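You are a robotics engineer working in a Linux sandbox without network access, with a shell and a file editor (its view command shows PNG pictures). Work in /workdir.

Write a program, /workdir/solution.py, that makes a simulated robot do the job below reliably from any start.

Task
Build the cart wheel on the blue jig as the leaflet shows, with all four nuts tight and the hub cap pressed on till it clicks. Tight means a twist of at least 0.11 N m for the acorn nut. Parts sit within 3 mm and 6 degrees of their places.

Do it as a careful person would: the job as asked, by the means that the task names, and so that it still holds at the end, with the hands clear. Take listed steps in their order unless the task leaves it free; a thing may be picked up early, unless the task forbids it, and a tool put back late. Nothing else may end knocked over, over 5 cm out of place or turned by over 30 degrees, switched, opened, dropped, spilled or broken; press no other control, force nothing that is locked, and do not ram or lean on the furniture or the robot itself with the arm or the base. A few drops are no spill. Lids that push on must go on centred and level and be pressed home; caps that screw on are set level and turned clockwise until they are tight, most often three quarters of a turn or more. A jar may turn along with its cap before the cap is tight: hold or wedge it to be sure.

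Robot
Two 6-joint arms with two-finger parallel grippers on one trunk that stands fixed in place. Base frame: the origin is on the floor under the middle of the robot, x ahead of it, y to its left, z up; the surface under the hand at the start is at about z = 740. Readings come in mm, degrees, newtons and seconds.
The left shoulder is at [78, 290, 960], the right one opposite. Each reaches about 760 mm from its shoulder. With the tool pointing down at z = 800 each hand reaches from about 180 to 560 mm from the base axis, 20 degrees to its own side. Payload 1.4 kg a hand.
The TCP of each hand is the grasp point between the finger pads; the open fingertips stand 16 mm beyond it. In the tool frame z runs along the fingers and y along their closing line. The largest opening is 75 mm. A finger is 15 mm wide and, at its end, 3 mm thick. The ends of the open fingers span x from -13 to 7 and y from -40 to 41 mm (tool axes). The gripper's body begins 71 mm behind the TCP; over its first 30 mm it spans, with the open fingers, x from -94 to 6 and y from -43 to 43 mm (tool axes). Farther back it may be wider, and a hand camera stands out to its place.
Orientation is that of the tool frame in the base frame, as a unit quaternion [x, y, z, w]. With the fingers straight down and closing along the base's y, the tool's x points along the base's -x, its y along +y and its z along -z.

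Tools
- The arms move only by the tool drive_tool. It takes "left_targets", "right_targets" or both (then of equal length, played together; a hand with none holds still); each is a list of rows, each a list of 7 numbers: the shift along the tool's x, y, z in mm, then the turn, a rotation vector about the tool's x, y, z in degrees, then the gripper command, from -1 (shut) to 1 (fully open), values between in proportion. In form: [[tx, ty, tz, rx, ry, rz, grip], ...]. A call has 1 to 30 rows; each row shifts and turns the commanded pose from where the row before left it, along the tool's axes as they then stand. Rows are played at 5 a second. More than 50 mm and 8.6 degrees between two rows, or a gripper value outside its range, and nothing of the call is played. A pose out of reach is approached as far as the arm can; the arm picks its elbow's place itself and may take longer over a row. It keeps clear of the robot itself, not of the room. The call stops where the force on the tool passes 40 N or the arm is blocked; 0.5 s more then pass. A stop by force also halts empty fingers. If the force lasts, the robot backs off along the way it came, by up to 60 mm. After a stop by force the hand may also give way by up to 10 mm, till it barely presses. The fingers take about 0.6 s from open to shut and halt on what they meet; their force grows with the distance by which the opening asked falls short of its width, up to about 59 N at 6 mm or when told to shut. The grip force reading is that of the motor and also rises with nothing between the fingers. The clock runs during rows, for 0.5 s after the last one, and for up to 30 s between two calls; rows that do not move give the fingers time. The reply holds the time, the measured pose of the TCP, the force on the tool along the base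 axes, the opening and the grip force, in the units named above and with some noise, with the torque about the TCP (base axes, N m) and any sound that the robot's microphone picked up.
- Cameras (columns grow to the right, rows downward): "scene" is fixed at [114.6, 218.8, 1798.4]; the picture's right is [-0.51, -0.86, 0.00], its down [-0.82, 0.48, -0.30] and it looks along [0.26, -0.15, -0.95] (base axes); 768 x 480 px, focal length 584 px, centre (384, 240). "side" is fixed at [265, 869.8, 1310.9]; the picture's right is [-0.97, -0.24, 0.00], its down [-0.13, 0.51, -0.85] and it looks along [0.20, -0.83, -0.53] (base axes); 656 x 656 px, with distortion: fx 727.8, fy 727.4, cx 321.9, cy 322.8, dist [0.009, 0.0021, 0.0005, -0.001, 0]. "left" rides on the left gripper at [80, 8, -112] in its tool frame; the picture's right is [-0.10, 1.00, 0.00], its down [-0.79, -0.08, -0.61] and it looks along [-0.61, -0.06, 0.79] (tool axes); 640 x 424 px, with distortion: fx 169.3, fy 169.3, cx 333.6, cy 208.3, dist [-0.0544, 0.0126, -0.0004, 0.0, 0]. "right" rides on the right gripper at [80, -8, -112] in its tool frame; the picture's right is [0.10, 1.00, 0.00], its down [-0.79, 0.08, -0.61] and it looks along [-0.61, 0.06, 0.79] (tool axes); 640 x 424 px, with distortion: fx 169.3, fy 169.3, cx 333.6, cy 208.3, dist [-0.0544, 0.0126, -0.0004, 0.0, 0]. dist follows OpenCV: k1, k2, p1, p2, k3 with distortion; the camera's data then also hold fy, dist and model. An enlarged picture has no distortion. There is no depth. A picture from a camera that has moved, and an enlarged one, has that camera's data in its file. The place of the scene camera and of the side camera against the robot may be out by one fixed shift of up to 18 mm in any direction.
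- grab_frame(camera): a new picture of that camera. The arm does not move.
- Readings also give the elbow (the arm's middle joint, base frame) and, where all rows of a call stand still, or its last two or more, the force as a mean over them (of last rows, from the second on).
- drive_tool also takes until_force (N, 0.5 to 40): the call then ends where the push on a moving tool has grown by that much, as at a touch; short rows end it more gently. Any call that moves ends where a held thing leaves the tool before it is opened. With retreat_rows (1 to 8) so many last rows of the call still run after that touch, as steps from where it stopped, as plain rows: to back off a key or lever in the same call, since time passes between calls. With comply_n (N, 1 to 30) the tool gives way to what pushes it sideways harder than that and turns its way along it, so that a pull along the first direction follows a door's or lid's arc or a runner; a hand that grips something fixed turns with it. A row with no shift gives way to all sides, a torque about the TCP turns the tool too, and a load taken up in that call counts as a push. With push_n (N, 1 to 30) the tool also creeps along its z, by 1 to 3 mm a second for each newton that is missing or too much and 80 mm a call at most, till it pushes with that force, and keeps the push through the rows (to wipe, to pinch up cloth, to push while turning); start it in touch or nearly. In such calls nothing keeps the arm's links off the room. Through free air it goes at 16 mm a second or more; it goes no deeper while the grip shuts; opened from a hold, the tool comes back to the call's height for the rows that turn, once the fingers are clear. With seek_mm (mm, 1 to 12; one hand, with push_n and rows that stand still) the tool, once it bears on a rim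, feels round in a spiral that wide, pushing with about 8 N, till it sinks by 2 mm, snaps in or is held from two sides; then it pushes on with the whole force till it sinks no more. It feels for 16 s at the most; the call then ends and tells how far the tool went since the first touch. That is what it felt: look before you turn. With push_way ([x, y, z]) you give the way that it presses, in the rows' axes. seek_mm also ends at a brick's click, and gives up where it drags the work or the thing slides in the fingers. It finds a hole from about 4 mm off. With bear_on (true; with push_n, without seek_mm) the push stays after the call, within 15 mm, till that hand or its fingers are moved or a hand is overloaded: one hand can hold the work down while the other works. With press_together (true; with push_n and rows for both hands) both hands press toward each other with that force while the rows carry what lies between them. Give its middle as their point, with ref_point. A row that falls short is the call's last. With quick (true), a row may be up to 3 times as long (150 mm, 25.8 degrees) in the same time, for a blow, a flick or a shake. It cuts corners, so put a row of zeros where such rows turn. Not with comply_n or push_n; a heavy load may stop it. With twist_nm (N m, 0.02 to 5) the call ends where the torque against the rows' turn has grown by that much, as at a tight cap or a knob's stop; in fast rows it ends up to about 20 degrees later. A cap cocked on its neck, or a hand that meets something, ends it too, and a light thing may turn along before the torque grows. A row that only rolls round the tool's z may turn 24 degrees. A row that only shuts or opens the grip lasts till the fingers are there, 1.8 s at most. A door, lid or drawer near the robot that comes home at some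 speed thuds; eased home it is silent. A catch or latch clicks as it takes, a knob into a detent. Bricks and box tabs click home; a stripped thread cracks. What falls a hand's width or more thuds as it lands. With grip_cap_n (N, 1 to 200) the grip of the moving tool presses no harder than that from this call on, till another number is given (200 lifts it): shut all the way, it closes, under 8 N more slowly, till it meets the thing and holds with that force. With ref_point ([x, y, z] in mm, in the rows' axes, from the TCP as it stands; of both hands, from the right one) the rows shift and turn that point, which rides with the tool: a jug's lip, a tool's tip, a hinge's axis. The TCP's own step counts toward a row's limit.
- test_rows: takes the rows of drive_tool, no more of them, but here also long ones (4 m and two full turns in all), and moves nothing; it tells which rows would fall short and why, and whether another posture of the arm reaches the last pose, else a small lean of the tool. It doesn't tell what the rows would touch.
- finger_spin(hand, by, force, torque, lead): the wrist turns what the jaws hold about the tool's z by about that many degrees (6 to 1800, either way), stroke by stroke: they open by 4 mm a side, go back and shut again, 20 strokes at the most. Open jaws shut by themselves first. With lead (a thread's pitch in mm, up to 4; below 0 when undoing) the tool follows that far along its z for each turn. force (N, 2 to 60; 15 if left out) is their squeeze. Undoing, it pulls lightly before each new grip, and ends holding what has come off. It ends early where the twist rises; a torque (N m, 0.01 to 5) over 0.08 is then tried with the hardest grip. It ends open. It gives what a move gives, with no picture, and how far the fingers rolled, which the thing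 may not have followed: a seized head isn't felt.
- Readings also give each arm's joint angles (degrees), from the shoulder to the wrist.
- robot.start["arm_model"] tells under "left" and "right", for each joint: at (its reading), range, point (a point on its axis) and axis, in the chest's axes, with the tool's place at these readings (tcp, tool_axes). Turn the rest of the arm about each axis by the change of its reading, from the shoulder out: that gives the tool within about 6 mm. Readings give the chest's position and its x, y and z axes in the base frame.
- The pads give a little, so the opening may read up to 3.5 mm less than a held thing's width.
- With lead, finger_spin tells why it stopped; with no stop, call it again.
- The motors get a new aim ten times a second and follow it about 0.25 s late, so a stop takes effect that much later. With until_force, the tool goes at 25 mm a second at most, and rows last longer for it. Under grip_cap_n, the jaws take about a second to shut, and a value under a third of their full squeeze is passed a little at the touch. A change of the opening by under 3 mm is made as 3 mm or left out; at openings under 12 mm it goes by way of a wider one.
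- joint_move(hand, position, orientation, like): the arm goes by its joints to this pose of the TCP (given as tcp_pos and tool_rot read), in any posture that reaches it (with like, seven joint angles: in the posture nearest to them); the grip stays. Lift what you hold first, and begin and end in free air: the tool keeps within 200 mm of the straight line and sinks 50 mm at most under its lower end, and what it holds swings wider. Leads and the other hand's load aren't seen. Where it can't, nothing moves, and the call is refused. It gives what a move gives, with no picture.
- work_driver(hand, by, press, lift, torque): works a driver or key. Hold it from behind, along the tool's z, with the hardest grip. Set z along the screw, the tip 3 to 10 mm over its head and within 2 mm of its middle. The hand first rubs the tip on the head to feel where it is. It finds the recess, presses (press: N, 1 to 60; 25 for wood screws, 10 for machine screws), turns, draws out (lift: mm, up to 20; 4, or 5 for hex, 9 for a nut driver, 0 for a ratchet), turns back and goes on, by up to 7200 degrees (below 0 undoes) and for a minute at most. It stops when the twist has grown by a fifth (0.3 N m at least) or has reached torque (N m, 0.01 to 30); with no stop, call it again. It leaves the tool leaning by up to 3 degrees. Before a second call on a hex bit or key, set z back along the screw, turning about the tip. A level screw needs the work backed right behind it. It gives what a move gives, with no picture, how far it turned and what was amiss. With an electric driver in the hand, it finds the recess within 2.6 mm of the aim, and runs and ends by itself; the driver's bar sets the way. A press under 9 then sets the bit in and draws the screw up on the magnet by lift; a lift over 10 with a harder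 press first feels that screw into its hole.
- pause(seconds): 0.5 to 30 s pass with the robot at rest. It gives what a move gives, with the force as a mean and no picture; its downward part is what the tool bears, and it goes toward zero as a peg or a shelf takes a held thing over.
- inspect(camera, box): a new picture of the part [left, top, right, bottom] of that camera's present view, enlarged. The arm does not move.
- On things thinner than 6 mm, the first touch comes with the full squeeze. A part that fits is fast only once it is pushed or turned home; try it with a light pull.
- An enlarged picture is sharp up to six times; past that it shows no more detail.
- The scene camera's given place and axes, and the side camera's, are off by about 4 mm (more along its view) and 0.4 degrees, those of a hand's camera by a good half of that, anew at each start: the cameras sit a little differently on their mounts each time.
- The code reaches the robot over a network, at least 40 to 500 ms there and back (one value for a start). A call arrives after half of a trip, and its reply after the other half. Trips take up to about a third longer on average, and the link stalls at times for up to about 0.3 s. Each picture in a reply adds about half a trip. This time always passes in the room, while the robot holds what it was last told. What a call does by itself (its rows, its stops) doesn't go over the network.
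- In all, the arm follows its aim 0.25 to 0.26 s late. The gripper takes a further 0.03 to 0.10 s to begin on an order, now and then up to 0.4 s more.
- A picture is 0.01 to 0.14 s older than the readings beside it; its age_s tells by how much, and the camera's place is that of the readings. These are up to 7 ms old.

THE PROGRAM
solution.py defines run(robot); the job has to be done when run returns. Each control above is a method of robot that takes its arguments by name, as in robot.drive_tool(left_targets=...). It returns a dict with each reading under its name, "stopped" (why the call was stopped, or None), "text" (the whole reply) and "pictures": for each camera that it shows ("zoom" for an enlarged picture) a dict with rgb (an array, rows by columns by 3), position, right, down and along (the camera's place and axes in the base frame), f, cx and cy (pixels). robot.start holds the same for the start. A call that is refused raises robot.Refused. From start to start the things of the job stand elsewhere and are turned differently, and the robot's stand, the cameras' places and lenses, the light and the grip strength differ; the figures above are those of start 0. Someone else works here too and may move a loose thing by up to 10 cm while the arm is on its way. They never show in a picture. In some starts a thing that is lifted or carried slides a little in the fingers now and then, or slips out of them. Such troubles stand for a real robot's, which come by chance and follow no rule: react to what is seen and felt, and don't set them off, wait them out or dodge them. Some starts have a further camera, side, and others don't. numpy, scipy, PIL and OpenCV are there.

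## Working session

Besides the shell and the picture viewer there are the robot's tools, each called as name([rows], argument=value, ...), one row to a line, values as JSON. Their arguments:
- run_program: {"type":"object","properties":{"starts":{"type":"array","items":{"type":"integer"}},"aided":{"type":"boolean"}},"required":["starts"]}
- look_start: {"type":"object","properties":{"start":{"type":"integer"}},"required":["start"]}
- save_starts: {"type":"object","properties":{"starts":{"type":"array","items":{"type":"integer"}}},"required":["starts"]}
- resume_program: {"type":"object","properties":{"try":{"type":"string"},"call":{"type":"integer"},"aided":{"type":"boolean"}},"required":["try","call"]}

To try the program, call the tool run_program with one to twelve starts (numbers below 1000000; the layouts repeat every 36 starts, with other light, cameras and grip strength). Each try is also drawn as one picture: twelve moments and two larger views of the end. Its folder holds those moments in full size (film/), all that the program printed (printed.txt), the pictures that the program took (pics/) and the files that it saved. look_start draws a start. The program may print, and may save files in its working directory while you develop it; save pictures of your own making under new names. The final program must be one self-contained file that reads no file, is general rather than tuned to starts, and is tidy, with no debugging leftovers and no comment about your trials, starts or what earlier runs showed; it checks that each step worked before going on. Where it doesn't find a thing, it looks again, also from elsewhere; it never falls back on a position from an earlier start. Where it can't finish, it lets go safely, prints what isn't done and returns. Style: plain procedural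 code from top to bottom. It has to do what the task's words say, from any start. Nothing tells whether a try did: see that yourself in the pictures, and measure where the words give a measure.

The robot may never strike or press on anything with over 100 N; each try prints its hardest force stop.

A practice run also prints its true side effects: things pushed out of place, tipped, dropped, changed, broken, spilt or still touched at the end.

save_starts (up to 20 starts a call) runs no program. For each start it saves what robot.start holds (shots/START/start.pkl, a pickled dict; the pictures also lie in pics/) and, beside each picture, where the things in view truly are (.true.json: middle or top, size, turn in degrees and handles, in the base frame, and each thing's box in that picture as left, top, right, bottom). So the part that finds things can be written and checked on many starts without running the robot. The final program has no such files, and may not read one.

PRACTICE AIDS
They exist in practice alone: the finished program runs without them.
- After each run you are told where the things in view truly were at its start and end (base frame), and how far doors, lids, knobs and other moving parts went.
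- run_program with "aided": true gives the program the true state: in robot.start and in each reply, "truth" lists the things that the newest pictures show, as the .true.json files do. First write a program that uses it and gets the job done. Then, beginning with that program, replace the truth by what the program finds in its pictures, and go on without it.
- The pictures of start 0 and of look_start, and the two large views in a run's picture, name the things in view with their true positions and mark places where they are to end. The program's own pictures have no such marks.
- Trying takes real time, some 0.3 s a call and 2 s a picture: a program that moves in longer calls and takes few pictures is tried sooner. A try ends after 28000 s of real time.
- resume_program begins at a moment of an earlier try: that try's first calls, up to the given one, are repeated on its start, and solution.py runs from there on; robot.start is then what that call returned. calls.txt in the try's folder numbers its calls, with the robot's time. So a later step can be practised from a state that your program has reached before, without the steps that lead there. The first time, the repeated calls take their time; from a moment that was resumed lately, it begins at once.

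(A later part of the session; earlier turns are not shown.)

```bash
cd /workdir && cat src/p7_pick.py
```

```text
# ---------------------------------------------------------------- taking a part

# width between the pads, distance of their middle from the axis, height of the fingers' lowest corner, squeeze,
# and by how much the opening may read less than the width
Grip = namedtuple('Grip', 'width aside height squeeze slack', defaults=[4.5])
GRIPS = {
    'bolt': Grip(8, 0, 8.5, 200),
    'lower bearing': Grip(28, 0, 5.2, 200),
    'spacer': Grip(18.6, 0, 14, 200),
    'red rim half': Grip(33, 0, 37, 200),
    'upper bearing': Grip(33, 0, 6, 200),
    'tyre': Grip(41.5, 83, 20, 200),
    'white rim half': Grip(9.8, 58.6, 4.7, 200),
    'washer': Grip(19, 0, 1.1, 20),
    'nut': Grip(14.1, 0, 5, 200),
    'seal': Grip(32, 0, 2.8, 40),
    'cap': Grip(40.6, 0, 13, 30),
    'fallen spacer': Grip(28, 0, 3, 200, 14),
    'fallen nut': Grip(22.6, 0, 2.5, 200, 13),
    'fallen bolt': Grip(22.2, 0, 1.8, 200, 18.5),
}
# The white half is pinched aslant, so that the outer finger bears on both its flange and the foot of its wall.
SLANTS = {'white rim half': 34}
WEIGHTS = {'tyre': 3.5, 'red rim half': 1.8, 'white rim half': 1.4}
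DIP = 2.1       # how much lower the fingers take a washer that overhangs the rail's ridge
YAWS = np.arange(-100, 101, 5)


def grasp_at(kind, place, yaw, tilt, side, above=0, spare=0):
    """The hand's pose at that height over its hold on a part, with the fingers open by spare more than its width."""
    aside, height = GRIPS[kind].aside, GRIPS[kind].height
    slant = SLANTS.get(kind, 0)
    corner = [-0.8 if kind == 'washer' else -3, side * (aside + above * np.tan(slant * RAD)),
              height + above + spare / 2 * np.sin(slant * RAD)]
    return pose(rz(yaw) @ rx(-side * slant) @ pointing(0, tilt), place[:3, 3] + rz(yaw) @ corner) @ shift(*-CORNER)


def merit(hand, target, opening, things):
    """How well a hand pose suits: 0 at best, under -10 where it cannot be used."""
    q = joints_for(hand, target)
    room = min((q - LOWEST).min(), (HIGHEST - q).min())
    if room < 1:
        return -99.0
    points = apply(target, hand_points(hand, opening))
    high = points[:, 2] > points[:, 2].min() + 22
    tips, body = clearance(points[~high], things), clearance(points[high], things)
    across = -(SIDE[hand] * (points[:, 1] - world['jig']['pose'][1, 3])).min()
    camera = (target @ arms[hand]['mount'])[:3, 3]
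    trunk = max(camera[0] - 195, camera[2] - 920, abs(camera[1]) - 380)
    return (1.2 * min(room - 9, 0) + 0.1 * min(room - 25, 0) + 0.2 * min(q[2] - 55, 0) + 0.05 * min(q[2] - 68, 0)
            + 0.5 * min(tips - 5, 0) + 8 * min(tips - 0.5, 0) + min(body - 12, 0) + 0.15 * min(110 - across, 0)
            + 2 * min(trunk, 0) - 0.03 * abs(q[4] - 90) - 0.01 * abs(q[5]))


def covered(hand, target, thing, things):
    """The share of a thing that the others hide from the hand's camera."""
    points = apply(thing['pose'], np.vstack([corners(4, KINDS[thing['kind']].outer, z) for z in (2, 12)]))
    eye, unseen = (target @ arms[hand]['mount'])[:3, 3], np.zeros(len(points), bool)
    for other in things:
        if norm(other['pose'][:3, 3] - points[0]) < 160:
            back = inv(body_of(other))
            unseen |= hidden(apply(back, points), apply(back, eye), other['shape'], 1)
    return unseen.mean()


def best_swing(merits):
    """Worth, first yaw and last yaw of the best clockwise swing by a whole number of a nut's flats."""
    return max((merits[first:first + n + 1].min() + n / 4, YAWS[first + n], YAWS[first])
               for n in (12, 24) for first in range(len(YAWS) - n))


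def on_ridge(thing):
    return thing['kind'] == 'washer' and world['rail'] is not None and abs(thing['pose'][2, 3] - TABLE - RIDGE) < 5


def grasp_yaws(thing):
    """The yaws at which a part can be gripped, and what each costs: a nut by its flats, a washer across the ridge."""
    if thing['kind'] == 'nut':
        return {wrap(yaw_of(thing['pose']) + 30, 60) + turn: 0 for turn in (-60, 0, 60)}
    if on_ridge(thing):
        return {yaw_of(world['rail']) + side * turn: (70 - turn) ** 2 / 200 for side in (1, -1) for turn in range(40, 71, 5)}
    return dict.fromkeys(YAWS, 0)


def best_grasp(thing, things, like=None):
    """Worth, hand, yaw, tilt and side of the grasp that suits best both where the part lies and at its seat."""
    kind, place = thing['kind'], thing['pose']
    seat = shift(z=SEATS[kind].release) @ thing['seat']
    width, aside, symmetry = GRIPS[kind].width, GRIPS[kind].aside, KINDS[kind].symmetry
    around = [other for other in things if other is not thing]
    costs = grasp_yaws(thing)
    yaws = np.array(list(costs))
    ways = list(itertools.product(SIDE, range(0 if kind in SLANTS else 12, 55, 6), (1, -1) if aside else (0,)))
    if like:
        yaws = yaws[abs(yaws - like[1]) <= max(15, abs(yaws - like[1]).min())]
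        ways = [way for way in ways if way[0] == like[0] and abs(way[1] - like[2]) < 7 and way[2] == like[3]]
    best = (-np.inf,)
    for hand, tilt, side in ways:
        grasps = [grasp_at(kind, place, yaw, tilt, side, 0, 14) for yaw in yaws]
        here = np.array([merit(hand, grasp, width + 14, around) for grasp in grasps])
        if here.max() + 6 * (kind == 'nut') < best[0]:
            continue
        here -= [8 * covered(hand, grasp, thing, around) if worth > -45 else 0 for grasp, worth in zip(grasps, here)]
        there = np.array([merit(hand, grasp_at(kind, seat, yaw, tilt, side, 0, 10), width + 10, assembly()) for yaw in YAWS])
        for yaw, score in zip(yaws, here):
            fitting = abs(wrap(YAWS - yaw_of(seat) - yaw + yaw_of(place), symmetry or 5)) < 2.6
            score += there[fitting].max() if kind != 'nut' else best_swing(there)[0]
            best = max(best, (score - 0.05 * tilt - costs[yaw], hand, yaw, tilt, side))
    dbg('grasp', kind, best)  #D
    return best


def fallen_grasp(thing, things, like=None):
    """The same for a fallen part. A hand that leans far over towards the part's foot can stand it up at once."""
    kind, place = thing['kind'], thing['pose']
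    around, best = [other for other in things if other is not thing], (-np.inf,)
    for hand, turn, tilt in itertools.product(SIDE, (0, 90, 180, 270), range(12, 55, 6)):
        yaw = wrap(yaw_of(place) + turn)
        if not like or (hand == like[0] and abs(wrap(yaw - like[1])) < 50):
            worth = merit(hand, grasp_at(kind, place, yaw, tilt, 0, 0, 14), GRIPS[kind].width + 14, around)
            best = max(best, (worth - 0.05 * tilt - 12 * (turn > 0 or tilt < 45), hand, yaw, tilt, 0))
    dbg('grasp', kind, best)  #D
    return best


def choose_grasp(thing, like=None):
    worth, *grasp = (fallen_grasp if thing['kind'] in FALLEN else best_grasp)(thing, everything(), like)
    if worth < -45:
        raise Trouble(f"no hand can take the {thing['kind']}")
    return grasp


def assembly():
    """The jig and the parts on it that can still be seen."""
    inside = ('lower bearing', 'spacer') if any(thing['kind'] == 'upper bearing' for thing in world['built']) else ()
    return [world['jig'], *(thing for thing in world['built'] if thing['kind'] not in inside)]


def find_again(hand, thing, reach, rise, turn=None):
    """Measures a loose part against the hand. What it stands on is known, which corrects the hand's height."""
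    kind = KINDS[thing['kind']]
    view = look(hand, apply(thing['pose'], (0, 0, kind.face * 0.6)), 2.4 * kind.outer + 2 * reach + 22)
    trial = dict(thing)
    if not view or locate([view], trial, reach, [t for t in everything() if t is not thing], turn, rise) < 0.45:
        dbg('find_again failed', trial.get('match'))  #D
        return False
    dbg('find_again', thing['kind'], trial['match'], trial['count'], untwist(inv(thing['pose']) @ trial['pose']))  #D
    thing['pose'] = stood(trial, thing['pose'][2, 3])
    arms[hand]['patch'] = shift(z=thing['pose'][2, 3] - trial['pose'][2, 3]) @ arms[hand]['patch']
    return True


def play_in_hand(thing, size=1.0):
    """The ways in which a held part can lie otherwise than thought: along the pads, and turned about its axis."""
    kind, back = thing['kind'], thing['pose'][:3, :3].T
    loose = 1.5 if GRIPS[kind].aside else 0.15
    ways = block_diag(back * [1.5, loose, 1.5], back * [2 * loose, 3, 2 * loose])
    return size * np.c_[ways, [0, 0, 0, 0, 0, 4 if KINDS[kind].symmetry else 0]]


def measure_held(views, part, screens=()):
    """Measures a held part: where it was, and failing that farther round and turned between the pads."""
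    start, place = part['pose'], place_of(part, views)
    axes = (place @ inv(start))[:3, [0, 2]].T
    pivot = shift(*CORNER * [0, 0, 0.7])
    turns = [(0, tilt, 0) for tilt in (0, 4, -4, 8, -8, 14, -14, 22, -22)]
    if GRIPS[part['kind']].aside:
        spins = (0, 3, -3, 6, -6) if KINDS[part['kind']].symmetry else (0,)
        turns = list(itertools.product(np.arange(-6, 7, 2), (0, 3, -3), spins))
    best, match = start, 0.37
    for reach, turns in ((2.4, [(0, 0, 0)]), (9, turns)):
        shifts, trials = grid(*((way, reach, reach / (6 if reach < 3 else 13)) for way in axes)), []
        for roll, tilt, spin in turns:
            part['pose'] = pivot @ pose(rx(roll) @ ry(tilt)) @ inv(pivot) @ start @ pose(rz(spin))
            step_by, score = best_shift(views, [part], shifts, screens)
            trials.append((score - norm((roll, tilt, spin)) / 400, start @ inv(place) @ step_by @ place_of(part, views)))
        part['pose'] = max(trials, key=lambda trial: trial[0])[1]
        fit(views, [part], [(part, play_in_hand(part))], screens, reaches=(6, 4, 3, 2, 2))
        if part['match'] > match + 0.08:
            best, match = part['pose'], part['match']
        if match > 0.75:
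            break
    part.update(pose=best, match=match)
    return best is not start


def measure_built(views, part, screens):
    """Measures a part that has been set in, and rests anywhere on the way to its seat."""
    kind, start = part['kind'], part['pose']
    reach = SEATS[kind].entry / 2 + 2
    shifts = grid(((1, 0, 0), 0.8, 0.8), ((0, 1, 0), 0.8, 0.8), ((0, 0, 1), reach, 0.6)) + [0, 0, reach - 2]
    part['pose'] = part['seat'] @ pose(rz(yaw_of(start) - yaw_of(part['seat'])))
    part['pose'] = best_shift(views, [part], shifts, screens)[0] @ part['pose']
    fit(views, [part], [(part, [1, 1, 1.5, 2, 2, 4 if KINDS[kind].symmetry else 0])], screens, reaches=(6, 4, 3, 2, 2))
    if part['match'] < 0.4:
        part['pose'] = start
    return part['match'] > 0.4


def close_on(hand, kind, target):
    """Shuts the fingers. Where they stand aslant, the hand sinks meanwhile, so that the lower one stays low."""
    width, squeeze = GRIPS[kind].width, GRIPS[kind].squeeze
    if kind in SLANTS:
        path = line_to(hand, hand_pose(hand), shift(z=-3) @ target, 2)
        follow(hand, path, np.linspace(arms[hand]['opening'], width + 4, len(path)), free=False)
    set_fingers(hand, 0, 5, grip_cap_n=squeeze)


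def land_astride(hand, thing, way):
    """Sets the fingertips down on what a flat part lies on, on both sides of its middle; False if that fails."""
    for beyond in (4, 5, 6, 6, 6):
        target = grasp_at(thing['kind'], thing['pose'], *way)
        corner = apply(target, CORNER)
        start = shift(*-3 * shoulder_way(hand, corner)[0]) @ target
        if miss_of(hand, start, CORNER)[2] > 1.5:
            move(hand, start, pace=3, free=False)
        settle(hand, start, CORNER, (1, 1, 1.5, 2, 2, 3))
        sink(hand, corner, beyond - miss_of(hand, target, CORNER)[2])
        if not find_again(hand, thing, 3, 3):
            return False
        miss = miss_of(hand, grasp_at(thing['kind'], thing['pose'], *way), CORNER)[:3] @ rz(way[0])
        dbg('   landed', miss)  #D
        if abs(miss[0]) < 2.2 and abs(miss[1]) < 2.5 and miss[2] > -0.8:
            return True
    return False


def holds(hand, kind):
    return -GRIPS[kind].slack < arms[hand]['width'] - GRIPS[kind].width < 3


def hold(hand, part, grip):
    forget(part)
    part.update(hand=hand, holder=hand, pose=grip)
    arms[hand]['held'] = part


def take(part):
    """Picks a loose part up; False if it is not where it was seen, or the fingers have missed it."""
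    kind = part['kind']
    width, aside, height = GRIPS[kind][:3]
    hand, *way = choose_grasp(part)
    arm, top = arms[hand], max(tube[5] for tube in part['shape']['tubes'])
    doubt = 20 if kind == 'washer' else 15
    travel(hand, grasp_at(kind, part['pose'], *way, top - height + 35), min(width + 30, 75))
    if not find_again(hand, part, doubt, doubt + 1, 8 if KINDS[kind].outer > 50 else None):
        return False
    _, *way = choose_grasp(part, (hand, *way))
    flat, dip = kind == 'washer' and not on_ridge(part), DIP * on_ridge(part)
    spare = 8 if flat else 16
    for above, reach, allowed in ((top - height + 8, 5, 2.5), (4 - 2 * dip, 2.5, 1.2)):
        target = grasp_at(kind, part['pose'], *way, above, spare)
        move(hand, target, pace=10, opening=width + spare)
        settle(hand, target, CORNER, (allowed, allowed, 2, 2, 2, 2), 3)
        if not find_again(hand, part, reach, reach, 5):
            return False
    if not flat:
        settle(hand, grasp_at(kind, part['pose'], *way, -dip, spare), CORNER, (1.2, 1.2, 0.7, 1.5, 1.5, 1.5))
    elif not land_astride(hand, part, way):
        return False
    target, before = grasp_at(kind, part['pose'], *way), hand_pose(hand)
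    dbg('at grasp', miss_of(hand, target, CORNER)[:3] @ rz(way[0]))  #D
    close_on(hand, kind, target)
    dbg('closed', arm['width'], miss_of(hand, target, CORNER)[:3] @ rz(way[0]), arm['force'])  #D
    if not holds(hand, kind) or norm(miss_of(hand, before, CORNER)[:3]) > 8:
        relax(hand, width + spare)
        move(hand, grasp_at(kind, part['pose'], *way, top - height + 20), pace=8)
        return False
    grip = inv(target if aside else before) @ part['pose']
    grip[1, 3] = (inv(target) @ part['pose'])[1, 3]
    part['home'] = inv(arm['patch']) @ part['pose']
    hold(hand, part, grip)
    move(hand, shift(z=25) @ hand_pose(hand), pace=8)
    view = look(hand, place_of(part)[:3, 3], 2.4 * KINDS[kind].outer + 30)
    seen = view and measure_held([view], part)
    dbg('in hand', arm['width'], part['match'], part['count'], untwist(inv(grip) @ part['pose']), arm['force'])  #D
    if aside and not seen:
        raise Trouble(f'the {kind} hangs askew in the fingers')
    return True


def open_hand(part):
    """Opens the fingers and draws the hand up, along the fingers where they stand aslant."""
    hand, place = part['holder'], place_of(part)
    away = unit((hand_pose(hand)[:3, 3] - place[:3, 3]) * [1, 1, 0]) * np.tan(SLANTS.get(part['kind'], 0) * RAD)
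    part.update(holder=None, grip=part['pose'], pose=place)
    arms[hand]['held'] = None
    set_fingers(hand, GRIPS[part['kind']].width + 12)
    move(hand, shift(*35 * away[:2], 35) @ hand_pose(hand), pace=8)


def bare_table(hand):
    """Places in the hand's easy reach round which its camera shows only the table, and what lack of room costs there."""
    travel(hand, within_reach(hand, (380, 300 * SIDE[hand], TABLE + 225), 0, 5))
    ground, tone, open_ground = table_map(picture_of(hand, [90, 0, 550, 305]), everything())
    bare = (open_ground > 0) & (colour_share(tone, 'wood') > 0.5)
    room = cv2.distanceTransform(bare.astype('u1'), cv2.DIST_L2, 3) * CELL
    spots = ground[::8, ::8][room[::8, ::8] > 24] * [1, 1, 0] + [0, 0, TABLE]
    rounds = [(thing['pose'][:2, 3], KINDS[thing['kind']].outer if thing['kind'] in KINDS else 130) for thing in everything()]
    return [(spot, max(40 - min(norm(spot[:2] - middle) - radius for middle, radius in rounds), 0))
            for spot in spots if 320 < spot[0] < 520 and 140 < spot[1] * SIDE[hand] < 530]


def ways_to_rest(part, spot):
    """Poses in which a held part can be left at the spot, and what each costs.

    A fallen part is stood up, or else laid down with its foot away from the arm, so that the next grasp can do that.
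    """
    ahead = heading(part['holder'], spot)
    if part['kind'] not in FALLEN:
        return [(pose(rz(ahead), spot), 0)]
    lying = [(pose(rz(ahead + turn), spot), 20 + abs(turn) / 8) for turn in range(-165, 181, 15)]
    standing = [(pose(rz(ahead + turn) @ ry(-lean), spot + [0, 0, lean / 8]) @ inv(part['shape']['frame']), lean / 3)
                for turn in range(-90, 91, 15) for lean in (0, 6, 12)]
    return lying + standing


def find_new_home(part):
    """Chooses a free place on the open table for a held part; a washer is laid there with the hand leaning little."""
    hand = part['holder']
    spots, things = bare_table(hand), everything()
    if spots and part['kind'] == 'washer':
        part['pose'] = inv(grasp_at('washer', np.eye(4), 0, 36, 0))
    else:
        spots = sorted(spots, key=lambda spot: spot[1] + abs(norm(spot[0][:2] - [60, 300 * SIDE[hand]]) - 370) / 5)[:20]
    homes = [(merit(hand, over(part, home, 0), GRIPS[part['kind']].width + 14, things) - cost - crowding, home)
             for spot, crowding in spots for home, cost in ways_to_rest(part, spot)]
    part['home'] = max(homes, key=lambda home: home[0], default=(0, part['home']))[1]
    dbg('ASIDE', untwist(part['home'] @ part['shape']['frame']), len(spots), max([h[0] for h in homes], default=0), joints_for(hand, over(part, part['home'], 0)))  #D


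def put_back(part):
    """Sets a held part down where it was taken, but a washer or a fallen part on the open table."""
    hand = part['holder']
    arms[hand]['patch'] = np.eye(4)
    with suppress(Slip):
        if part['kind'] in ('washer', *FALLEN):
            find_new_home(part)
        home = part['home']
        if norm(offset(part, home)[:2]) > 15:
            travel(hand, over(part, home, 20))
        move(hand, over(part, home, 3), pace=5)
        sink(hand, home[:3, 3], offset(part, home)[2] + 1.5)
    open_hand(part)
```

```bash
cd /workdir && cat src/p8_place.py
```

```text
# ---------------------------------------------------------------- setting a part in

# height of the seat on the jig; heights over it at which the part meets its guide, and at which the fingers let it go
Seat = namedtuple('Seat', 'height entry release')
SEATS = {
    'bolt': Seat(35.9, 4.6, 0),
    'lower bearing': Seat(12.8, 59.5, 0),
    'spacer': Seat(24.8, 47.5, 0),
    'red rim half': Seat(10.7, 17, 0),
    'upper bearing': Seat(54, 18.3, 7),
    'tyre': Seat(14, 28.5, 13),
    'white rim half': Seat(44.3, 21.7, 11),
    'washer': Seat(47.3, 10.5, 3.5),
    'nut': Seat(50.3, 7.8, 7),
    'seal': Seat(66.6, 5.7, 0),
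    'cap': Seat(48.1, 25.9, 11.9),
}
# a part is on its guide when it is this far under the entry, and this near to its axis
GUIDED = {'nut': (-0.5, 1.3), 'seal': (0.9, 1.6)}
# level faces of the wheel: what they belong to, what covers them, and their height and radii
FACES = [('jig', 'red rim half', (10, 15, 80)), ('red rim half', 'white rim half', (44.2, 24, 60)),
         ('tyre', None, (55.3, 72, 92)), ('white rim half', None, (47.3, 25, 52))]
WATCHES = [(-10, 200, 128), (-80, 200, 112), (30, 205, 155)]
PITCH = 1.25
NUT_OPENING = 25
TIGHT = 0.35    # N m as read, of which the joints' friction takes up to half

# kind: radius and height at which the fingertips press on it, and their opening
PRESSES = {
    'upper bearing': (0, 12, 17),
    'tyre': (83, 41, 0),
    'white rim half': (65, 14.6, 0),
    'seal': (0, 7.8, 17),
    'cap': (0, 30.7, 8),
}


def adopt(view):
    """Takes the view's measured pose for that of its hand."""
    arm = arms[view['hand']]
    if min(norm(arm['q'] - q) for q, _, _ in arm['sightings']) > 10:
        record(view)
    arm['patch'] = view['pose'] @ inv(model_pose(view['hand'], arm['q'], arm['play']))


def watch(hand, place=WATCHES[0], way=travel):
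    """Sets the hand's camera to look at the jig from the side."""
    spot = world['jig']['pose'][:3, 3] + np.multiply(place, [1, SIDE[hand], 1])
    target = within_reach(hand, spot, heading(hand, spot), 25)
    if norm(untwist(inv(target) @ hand_pose(hand))) > 20:
        way(hand, target, opening=0)


def against_built(views, fixed, point, reach, screens=()):
    """Measures the views' poses against fixed things, and adopts them; gives those views for which this has worked."""
    playing = [(thing, [0.3, 0.3, 0, 0, 0, 0.3]) for thing in fixed if thing['kind'] == 'white rim half']
    unsure = views
    for wide, patched in ((reach, True), (14, False), (14, True)):
        for view in unsure:
            arm = arms[view['hand']]
            view['pose'] = hand_pose(view['hand']) if patched else model_pose(view['hand'], arm['q'], arm['play'])
            align(view, fixed, point, wide, screens)
        if unsure:
            fit(views, fixed, [(view, [2, 2, 2, 0.5, 0.5, 0.5]) for view in views] + playing, screens)
            unsure = [view for view in views if view['match'] <= 0.42]
    if unsure: dbg('UNSURE', [(v['hand'], v['match'], v['count']) for v in views])  #D
    views = [view for view in views if view['match'] > 0.42]
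    DEV['was'] = [untwist(inv(hand_pose(v['hand'])) @ v['pose'])[:3] for v in views]  #D
    for view in views:
        adopt(view)
    return views


def sight(part, reach=3):
    """Both cameras measure their hands and the part, held or not, against what is built."""
    fixed, size = [thing for thing in assembly() if thing is not part], KINDS[part['kind']].outer
    span = 2.2 * size + 110 if size > 50 else 150 if any(thing['kind'] == 'red rim half' for thing in fixed) else 115
    views = [view for view in (look(hand, apply(place_of(part), (0, 0, -3)), span) for hand in SIDE) if view]
    views, part['match'] = against_built(views, fixed, place_of(part)[:3, 3], reach, [part]), 0
    if not views:
        return False
    before = part['pose']  #D
    found = (measure_held if part['holder'] else measure_built)(views, part, fixed)
    dbg('sight', DEV['fits'], [(t['kind'][:3], round(t['match'], 2), t['count']) for t in (*fixed, part) if t['count'] > 100 or t is part], untwist(inv(before) @ part['pose']), *DEV['was'])  #D
    return found


def sight_surely(part, reach, content):
    """Sights the part, and again from other places until content says that this will do."""
    found = sight(part, reach)
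    for place in (*WATCHES[1:], WATCHES[0]):
        if found and content(part):
            break
        watch(OTHER[part['hand']], place, move)
        found = sight(part, 8)
    return found


def facing(part, seat, yaw):
    """The seat, turned so that the hand holds the part on it with that yaw."""
    return seat @ pose(rz(yaw - yaw_of(over(part, seat, 0))))


def swing_of(nut, seat):
    """The hand's first and last yaw in a stroke that turns the nut."""
    others = [thing for thing in assembly() if thing is not nut]
    return best_swing(np.array([merit(nut['holder'], over(nut, facing(nut, seat, yaw), 0), 26, others) for yaw in YAWS]))[1:]


def turned_seat(part, seat):
    """The seat, turned to that one of its equal positions which suits the holding hand best."""
    kind, hand = part['kind'], part['holder']
    if kind == 'nut':
        return facing(part, seat, swing_of(part, seat)[0])
    seats = [seat @ pose(rz(yaw)) for yaw in range(0, 360, KINDS[kind].symmetry or 5)]
    return max(seats, key=lambda turned: merit(hand, over(part, turned, SEATS[kind].release), GRIPS[kind].width + 10, assembly())
               - 3 * out_of_sight(hand, over(part, turned, SEATS[kind].entry), apply(seat, (0, 0, SEATS[kind].entry))))


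def out_of_sight(hand, target, point):
    """Whether the hub hides the point from the hand's camera."""
    hub = shape(tubes=[(0, 20, 0, 68)])
    point, eye = apply(inv(world['jig']['pose']), [point, (target @ arms[hand]['mount'])[:3, 3]])
    return hidden(point[None], eye, hub, 0)[0]


def over(part, seat, height):
    """The hand's pose that holds the part at that height over the seat."""
    return shift(z=height) @ seat @ inv(part['pose'])


def offset(part, seat):
    """Shift and turn of the part from its seat, in the world's axes."""
    place = place_of(part)
    return np.r_[place[:3, 3] - seat[:3, 3], untwist(place @ inv(seat))[3:]]


def line_up(part, seat, entry):
    """Corrects the hand until the part would meet its guide, if the shoulder alone lowered it."""
    kind = part['kind']
    lean = 1.2 if KINDS[kind].outer > 50 else 2.5
    keyed = KINDS[kind].symmetry > 0 and kind != 'nut'
    allowed = np.array([0.7, 0.7, 1.5, lean, lean, 4 if not keyed else 2.2 if kind == 'bolt' else 0.8])
    for nudges in (3, 3, 2, 0):
        sight(part, 3)
        for count in range(nudges + 1):
            miss = offset(part, seat if keyed else seat @ pose(rz(yaw_of(place_of(part)) - yaw_of(seat))))
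            gap = miss[2] - entry
            miss[:3] = *(miss[:3] + shoulder_way(part['holder'], place_of(part)[:3, 3])[0] * gap)[:2], gap - np.clip(gap, 2, 6)
            good = norm(miss / allowed) < 1.5
            if good or count == nudges:
                break
            nudge(part['holder'], -miss, part['pose'][:3, 3], allowed)
        dbg('   line', count, gap, miss)  #D
        if good and count == 0:
            return


def wiggle(part, seat, height, push, shake, turns=2):
    """Presses the part towards that height over its seat, with a small circling force to free it."""
    hand, point = part['holder'], place_of(part)[:3, 3]
    arm, miss, step = arms[hand], offset(part, seat), np.zeros(6)
    wish = -np.r_[1.3 * miss[:2], np.clip(miss[2] - height, 0, 10), miss[3:]]
    rows = jacobian(hand, arm['q'], point)
    if push > 2 or turns == 1:
        step = np.linalg.solve(rows, wish * [0.3, 0.3, 1, 0.5, 0.5, 0])
    else:
        step[[1, 3, 4]] = np.linalg.solve(rows[:3, [1, 3, 4]], wish[:3])
    step /= max(abs(step).max() / 4, 1)
    arm['side'] = np.eye(6)[1] + np.clip(step, -1, 1) * [0, 0, 1, 0, 0, 0]
    middle = arm['q'] + step + trail(hand, arm['side'])
    send(hand, [middle + bend(hand, point, rz(60 * k) @ [shake * share, 0, -push])
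                for k, share in enumerate([0, 0.7, *[1] * (6 * turns - 3), 0.7, 0.4, 0])])


def on_guide(part):
    depth, slack = GUIDED.get(part['kind'], (2.5, 3))
    miss = offset(part, part['seat'])
    return miss[2] < SEATS[part['kind']].entry - depth and norm(miss[:2]) < slack


def enter(part):
    """Brings the part onto its guide, with another try wherever it comes to rest beside it."""
    hand, seat, entry = part['holder'], part['seat'], SEATS[part['kind']].entry
    for _ in range(6):
        move(hand, over(part, seat, entry + 5), pace=6, free=offset(part, seat)[2] > entry + 3)
        line_up(part, seat, entry)
        sink(hand, place_of(part)[:3, 3], offset(part, seat)[2] - entry + (3.25 if part['kind'] == 'nut' else 4.75))
        for shake in (1, 2, 0):
            found = sight(part)
            dbg('   enter', offset(part, seat), arms[hand]['force'])  #D
            if found and on_guide(part):
                return
            if shake == 0 or norm(offset(part, seat)[:2]) > 2.6:
                break
            wiggle(part, seat, entry - 5, 2, shake)
    raise Trouble(f"the {part['kind']} does not go into its place")


def lead_down(part):
    """Leads the part down its guide as far as the fingers have room, pressing harder while it sticks."""
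    seat, height, push = part['seat'], SEATS[part['kind']].release, 1
    while push < (5 if part['kind'] == 'washer' else 34) and on_guide(part) and offset(part, seat)[2] > height + 0.8:
        before = offset(part, seat)[2]
        wiggle(part, seat, height - 2, push, 1, 1)
        stuck = before - offset(part, seat)[2] < 4
        if stuck or not on_guide(part) or offset(part, seat)[2] < height + 0.8:
            sight(part)
        dbg('   lead', push, offset(part, seat), arms[part['holder']]['force'])  #D
        push += 3 * stuck


def set_in(part):
    """Brings the part down its guide, and again if it comes up when the strain is taken out of the arm."""
    for _ in range(4):
        if not on_guide(part):
            enter(part)
        lead_down(part)
        low = offset(part, part['seat'])[:3]
        relax(part['holder'])
        if norm(offset(part, part['seat'])[:3] - low) > 2:
            dbg('   JUMP', offset(part, part['seat'])[:3] - low, arms[part['holder']]['q'][2])  #D
            sight(part)
        if on_guide(part) and offset(part, part['seat'])[2] < low[2] + 2:
            return
        dbg('   AGAIN', offset(part, part['seat']))  #D
    raise Trouble(f"the {part['kind']} does not stay in its place")


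def let_go(part, least_match):
    """Opens the fingers and looks where the part has come to rest; False if it is not seen over its seat."""
    open_hand(part)
    if part['kind'] in FALLEN or norm(offset(part, part['seat'])[:2]) > 20:
        return False
    world['built'].append(part)
    sight_surely(part, 3, lambda _: seated(part) or part['match'] > 0.7)
    dbg('RESTS', part['kind'], offset(part, part['seat']), part['match'])  #D
    return part['match'] > least_match


def grip_again(part):
    """Grips a part that rests short of its seat, as it was held before."""
    hand, kind, seat = part['hand'], part['kind'], part['seat']
    target = shift(*offset(part, seat)[:3]) @ seat @ inv(part['grip'])
    move(hand, shift(z=max(-miss_of(hand, target, CORNER)[2], 20)) @ target, target, pace=8, opening=GRIPS[kind].width + 12)
    sight(part)
    settle(hand, shift(*offset(part, seat)[:3]) @ seat @ inv(part['grip']), CORNER, (1.2, 1.2, 0.8, 2, 2, 2))
    close_on(hand, kind, hand_pose(hand))
    hold(hand, part, part['grip'])
    if not holds(hand, kind):
        raise Slip(f'the fingers have missed the {kind}')
    sight(part)


def press(part, spot, opening, force):
    """Presses on a spot of the part with the fingertips."""
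    hand, goal = part['hand'], pose(at=spot)
    target = max((pose(pointing(yaw, tilt), spot) @ shift(*-CORNER) for yaw in YAWS for tilt in range(12, 50, 6)),
                 key=lambda p: merit(hand, shift(z=3) @ p, opening, assembly()) + 3 * abs(p[2, 2]))
    tip = {'holder': hand, 'pose': inv(target) @ goal}
    move(hand, over(tip, goal, max(offset(tip, goal)[2], 20)), over(tip, goal, 8), pace=10, opening=opening)
    sight(part)
    settle(hand, over(tip, goal, 4), CORNER, (0.9, 0.9, 2, 3, 3, 5))
    sink(hand, spot, offset(tip, goal)[2] + 2)
    for push in np.linspace(0, force, 5)[1:]:
        wiggle(tip, goal, -3, push, 1, 1)
        dbg('   press', push, offset(tip, goal), arms[hand]['force'])  #D
        if part['kind'] == 'cap' and clicked():
            break
    relax(hand)
    move(hand, shift(z=30) @ hand_pose(hand), pace=8)
    sight_surely(part, 3, lambda _: seated(part) or part['match'] > 0.7)
    dbg('PRESSED', part['kind'], offset(part, part['seat']), part['match'])  #D


def clicked():
    return any('snap' in sound or 'click' in sound for sound in world['heard'])


def seated(part):
    miss = offset(part, part['seat'])
    return norm(miss[:2]) < 2.5 and miss[2] < (1 if part['kind'] in PRESSES else 1.4) and norm(miss[3:5]) < 4


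def count_in(part):
    """A part that has been seen on its seat serves as a landmark from then on, unless it is covered."""
    kind, seat = part['kind'], part['seat']
    slack = offset(part, seat)[:2] * (kind in ('tyre', 'white rim half', 'washer'))
    part['pose'] = shift(*slack) @ seat @ pose(rz(yaw_of(part['pose']) - yaw_of(seat)))
    part['shape'] = BUILT_SHAPES.get(kind, part['shape'])


def press_home(part):
    """Presses a part that has stopped short of its seat, on its highest side if it is wide or cocked."""
    for force in (20, 26, 30, 30):
        if seated(part) and (part['kind'] != 'cap' or clicked()):
            return
        radius, top, opening = PRESSES[part['kind']]
        if not radius and norm(offset(part, part['seat'])[3:5]) > 3:
            radius, opening = KINDS[part['kind']].outer - 4.5, 0
        spots = apply(part['pose'], corners(12, 2 * radius, top))
        press(part, spots[spots[:, 2].argmax()], opening, force)


def swing(hand, holding, first, last, step, push=0):
    """Turns the hand about a stud from one yaw to another; holding gives its pose for a yaw."""
    path = [joints_for(hand, holding(first + (last - first) * share)) for share in eased(int(abs(last - first) / step) + 2)]
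    pressing = [bend(hand, apply(holding(first), CORNER), [0, 0, -push], q) for q in path]
    follow(hand, path, extra=pressing, free=False, quick=step > 5)


def start_nut(nut):
    """Turns the nut onto its bolt until it holds against a light pull. Its seat turns with it."""
    hand, seat, entry = nut['holder'], nut['seat'], SEATS['nut'].entry
    first, last = swing_of(nut, seat)
    for _ in range(6):
        enter(nut)
        swing(hand, lambda yaw: over(nut, facing(nut, seat, yaw), entry - 1.5), first, last, 4, 2.5)
        relax(hand)
        move(hand, shift(z=8) @ hand_pose(hand), pace=3, free=False)
        found, miss = sight(nut), offset(nut, seat)
        dbg('   pulled', first, last, miss)  #D
        if found and miss[2] < entry + 0.8 and norm(miss[:2]) < 2:
            nut.update(seat=facing(nut, seat, yaw_of(hand_pose(hand))), started=True)
            relax(hand)
            return
    raise Trouble('a nut does not catch its thread')


def torque_on(hand, seat):
    """The torque with which the hand turns something clockwise about the seat, its joints' friction included."""
    arm = arms[hand]
    return (arm['moment'] + np.cross(hand_pose(hand)[:3, 3] - seat[:3, 3], arm['force']) / 1000)[2]


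def stroke(hand, holding, seat, start, end, step):
    """Turns the gripped nut in steps. Tells whether it resisted: by its torque, or by prising the jaws apart."""
    width = arms[hand]['width']
    yaws = np.linspace(start, end, max(int((start - end) / step + 0.7), 1) + 1)
    for first, last in zip(yaws, yaws[1:]):
        swing(hand, holding, first, last, 9 if step > 30 else 4)
        dbg('   stroke', first, yaw_of(hand_pose(hand)), arms[hand]['width'], arms[hand]['moment'][2], torque_on(hand, seat), miss_of(hand, holding(last), CORNER)[:3])  #D
        if torque_on(hand, seat) > TIGHT or arms[hand]['width'] > width + 0.8:
            return True
    return False


def plan_strokes(nut):
    """The hand that best turns the nut, its tilt, and its first and last yaw."""
    others, plans = [thing for thing in assembly() if thing is not nut], []
    for hand, tilt in itertools.product(SIDE, range(18, 55, 6)):
        grasps = [grasp_at('nut', nut['seat'], yaw, tilt, 0, 2) for yaw in YAWS]
        worth, *ends = best_swing(np.array([merit(hand, grasp, NUT_OPENING, others) for grasp in grasps]))
        plans.append((worth - 0.05 * tilt, hand, tilt, *ends))
    dbg('plan', max(plans))  #D
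    return max(plans)[1:]


def tighten(nut):
    """Turns the nut down stroke by stroke, until it is seated and has resisted in two strokes running."""
    hand, tilt, first, last = plan_strokes(nut)
    nut['hand'], seat = hand, nut['seat']
    height, flat = offset(nut, seat)[2], yaw_of(nut['pose']) + 30

    def holding(yaw):
        return grasp_at('nut', seat, yaw, tilt, 0, max(height, 0) + 1)
    watch(OTHER[hand])
    travel(hand, shift(z=30) @ holding(last), NUT_OPENING)
    unseen, resisted, astride = 360, False, False
    for _ in range(3000 // (first - last) + 10):
        start = first + 5 - (first + 5 - flat) % 60
        start += 60 * (start < last + 15)
        swing(hand, lambda yaw: shift(z=0 if astride else 30) @ holding(yaw), yaw_of(hand_pose(hand)), start, 9)
        if not astride:
            sight(nut, 6)
            move(hand, holding(start), pace=8)
        if (unseen > 300 or resisted or not astride) and sight(nut):
            height, unseen = (height + offset(nut, seat)[2]) / 2, 0
            dbg('   nut', height, offset(nut, seat), nut['match'])  #D
        settle(hand, holding(start), CORNER, (2.5, 2.5, 2, 3, 3, 6), 2)
        set_fingers(hand, 0, 3, grip_cap_n=GRIPS['nut'].squeeze)
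        was, astride = resisted, holds(hand, 'nut')
        resisted = astride and stroke(hand, holding, seat, start, last, 7 if was else 20 if height < 0.9 else 120)
        if astride:
            flat = yaw_of(hand_pose(hand))
            unseen, height = unseen + start - flat, height - (start - flat) * PITCH / 360
            nut['pose'] = seat @ pose(rz(flat - 30 - yaw_of(seat)), (0, 0, max(height, 0)))
        relax(hand, NUT_OPENING)
        done = was and resisted and height < 1
        astride = astride and norm(miss_of(hand, holding(flat), CORNER)[:2]) < 6
        if done or not astride:
            dbg('   lifted', done)  #D
            move(hand, shift(z=30) @ hand_pose(hand), pace=8)
        if done:
            return
    raise Trouble('a nut does not get tight')


def carry(part):
    """Holds a part that has been taken over its seat, the other hand watching."""
    kind, hand = part['kind'], part['holder']
    watch(OTHER[hand])
    part['seat'] = turned_seat(part, part['seat'])
    travel(hand, over(part, part['seat'], max(SEATS[kind].entry + 18, PIN_TOP + 12 - SEATS[kind].height)))
    if not sight_surely(part, 8, lambda _: True):
        raise Trouble(f'the {kind} is not to be seen in the fingers')
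    if joint_room(hand, over(part, part['seat'], SEATS[kind].entry)) < -3:
        raise Trouble(f'the {kind} lies askew in the fingers')


def held_flat(part):
    """Whether the hand leans so far that its camera would lose a washer behind the wheel's rim."""
    return part['kind'] == 'washer' and abs(hand_pose(part['holder'])[2, 2]) < np.cos(45 * RAD)


def bring(part):
    """Brings a part onto its guide and down it; False if it has ended somewhere else."""
    try:
        if 'grip' in part:
            grip_again(part)
        elif not take(part):
            return False
        elif part['kind'] in FALLEN or held_flat(part):
            put_back(part)
            return False
        else:
            carry(part)
        (start_nut if part['kind'] == 'nut' else set_in)(part)
        return let_go(part, 0.4)
    except Slip as slip:
        print(slip)
        dbg('SLIP', place_of(part)[:3, 3])  #D
        return let_go(part, 0.6)
    except Trouble as trouble:
        if not part['holder']:
            raise
        print(trouble)
        dbg('PUT BACK', trouble)  #D
        put_back(part)
        return False


def resting_near(views, kind, middle, spots):
    """The part of that kind that best fits the views, if it rested on one of the spots round the middle."""
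    trials = []
    for yaw in range(0, KINDS[kind].symmetry or 1, 20):
        thing = thing_of(kind, pose(rz(yaw), middle))
        step_by, score = best_shift(views, [thing], spots - middle, assembly())
        trials.append((score, step_by @ thing['pose']))
    thing['pose'] = max(trials, key=lambda trial: trial[0])[1]
    locate(views, thing, 2, assembly(), 10, 2)
    return {**thing, 'pose': stood(thing, middle[2])}


def find_on_wheel(kind):
    """Looks for a small part that has fallen onto a level face of what is built."""
    built, jig = [thing['kind'] for thing in [world['jig'], *world['built']]], world['jig']['pose']
    faces = [face for owner, cover, face in FACES if owner in built and cover not in built]
    hub, studs = apply(jig, (0, 0, 45)), apply(jig, [(*stud, 0) for stud in STUDS])
    for place in WATCHES:
        if kind not in missing() or KINDS[kind].outer > 25:
            return
        for hand in SIDE:
            watch(hand, place)
        views = against_built([view for view in (look(hand, hub, 280) for hand in SIDE) if view], assembly(), hub, 8)
        trials = []
        for height, inner, outer in faces if views else ():
            spots = level_grid(outer, 1.5)
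            spots = apply(jig, spots[(inner < norm(spots, axis=1)) & (norm(spots, axis=1) < outer)] + [0, 0, height])
            trials += [resting_near(views, name, middle, spots[norm(spots - middle, axis=1) < outer / 2])
                       for middle in apply(jig, corners(8, inner + outer, height)) for name in KINDS if upright(name) == kind]
        dbg('on wheel', [(t['pose'][:3, 3].round(), round(t['match'], 2), t['count']) for t in trials if t['match'] > 0.5])  #D
        for thing in sorted(trials, key=lambda trial: -trial['match']):
            if thing['match'] > 0.7 and thing['count'] > 25 and norm((studs - thing['pose'][:3, 3])[:, :2], axis=1).min() > 9:
                note(thing)


def search(kind, near):
    """Looks for a missing part on the table and on the wheel, beginning near a place."""
    if norm(near[:2] - world['jig']['pose'][:2, 3]) < 100:
        find_on_wheel(kind)
    survey(near, kind)


def seat_of(kind, stud):
    return world['jig']['pose'] @ pose(rz(30 if kind == 'bolt' else 0), (*stud, SEATS[kind].height))


def next_part(kind, stud):
    """A loose part of that kind, with its seat: one that lies on the wheel, or else the nearest."""
    for _ in range(3):
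        parts = [thing for thing in world['loose'] if upright(thing['kind']) == kind]
        if parts:
            part = min(parts, key=lambda thing: (thing['pose'][2, 3] < TABLE + 30, thing['pose'][0, 3]))
            part['seat'] = seat_of(kind, stud)
            return part
        search(kind, world['jig']['pose'][:3, 3])
    raise Trouble(f'no {kind} was found')


def check_washer(stud):
    """Looks whether the washer still lies on that stud, and builds it in again if it is found anywhere else."""
    seat = seat_of('washer', stud)
    washer = min((thing for thing in world['built'] if thing['kind'] == 'washer'), key=lambda thing: norm(offset(thing, seat)[:2]))
    for hand in SIDE:
        watch(hand)

    def in_place(_):
        return washer['match'] > 0.6 and seated(washer)
    seen = sight_surely(washer, 8, in_place) and in_place(washer)
    dbg('WASHER', seen, offset(washer, seat), washer['match'], washer['count'])  #D
    if not seen:
        forget(washer)
        search('washer', seat[:3, 3])
        if 'washer' not in missing():
            return build_in('washer', stud)
        print('A washer is not to be seen.')
        world['built'].append(washer)
    count_in(washer)


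def build_in(kind, stud):
    """Builds one part in, and does again what has not worked."""
    part, world['heard'] = None, []
    for _ in range(8):
        if kind == 'nut' and not part:
            check_washer(stud)
        part = part or next_part(kind, stud)
        if not bring(part):
            forget(part)
            search(kind, part['pose'][:3, 3])
            part = None
            continue
        if kind in PRESSES:
            press_home(part)
        if part.get('started'):
            tighten(part)
        if seated(part):
            count_in(part)
            return
    raise Trouble(f'the {kind} does not get onto its seat')


def fetch_washers():
    """Lays those washers on the open table which the wheel, once built, would put out of reach."""
    wheel = [thing_of(kind, seat_of(kind, (0, 0))) for kind in ('tyre', 'white rim half', 'upper bearing')]
    for _ in range(7):
        washers = [thing for thing in world['loose'] if thing['kind'] == 'washer']
        for washer in washers:
            washer['seat'] = seat_of('washer', STUDS[0])
        shut_in = [washer for washer in washers if best_grasp(washer, wheel)[0] < best_grasp(washer, [])[0] - 3]
        if not shut_in:
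            return
        washer = shut_in[0]
        try:
            if take(washer):
                put_back(washer)
        except Slip:
            open_hand(washer)
        forget(washer)
        survey(washer['pose'][:3, 3], 'washer')


# ---------------------------------------------------------------- the job

MIDST = [(0, 0)]
LEAFLET = [(kind, stud) for kind, studs in (
    ('bolt', STUDS), ('lower bearing', MIDST), ('spacer', MIDST), ('red rim half', MIDST), ('upper bearing', MIDST),
    ('tyre', MIDST), ('white rim half', MIDST), ('washer', STUDS), ('nut', STUDS), ('seal', MIDST), ('cap', MIDST),
) for stud in studs]


def clear_away():
    """Sets down what is still held, and takes both hands out of the way."""
    for hand, arm in arms.items():
        if arm['held']:
            put_back(arm['held'])
        elif arm['width'] < 45 and hand_pose(hand)[2, 3] < TABLE + 100:
            relax(hand, arm['width'] + 8)
    for hand in SIDE:
        park(hand)


def run(robot):
    steps = list(LEAFLET)
    wake(robot)
    try:
        get_ready()
        survey()
        find_rail()
        fetch_washers()
        while steps:
            build_in(*steps[0])
            steps.pop(0)
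    except (Trouble, robot.Refused) as trouble:
        print(f'Stopped: {trouble}.')
    try:
        clear_away()
    except (Trouble, robot.Refused) as trouble:
        print(f'The hands are not clear: {trouble}.')
    print('Not done: ' + ', '.join(kind for kind, _ in steps) if steps else 'The wheel is built.')
```

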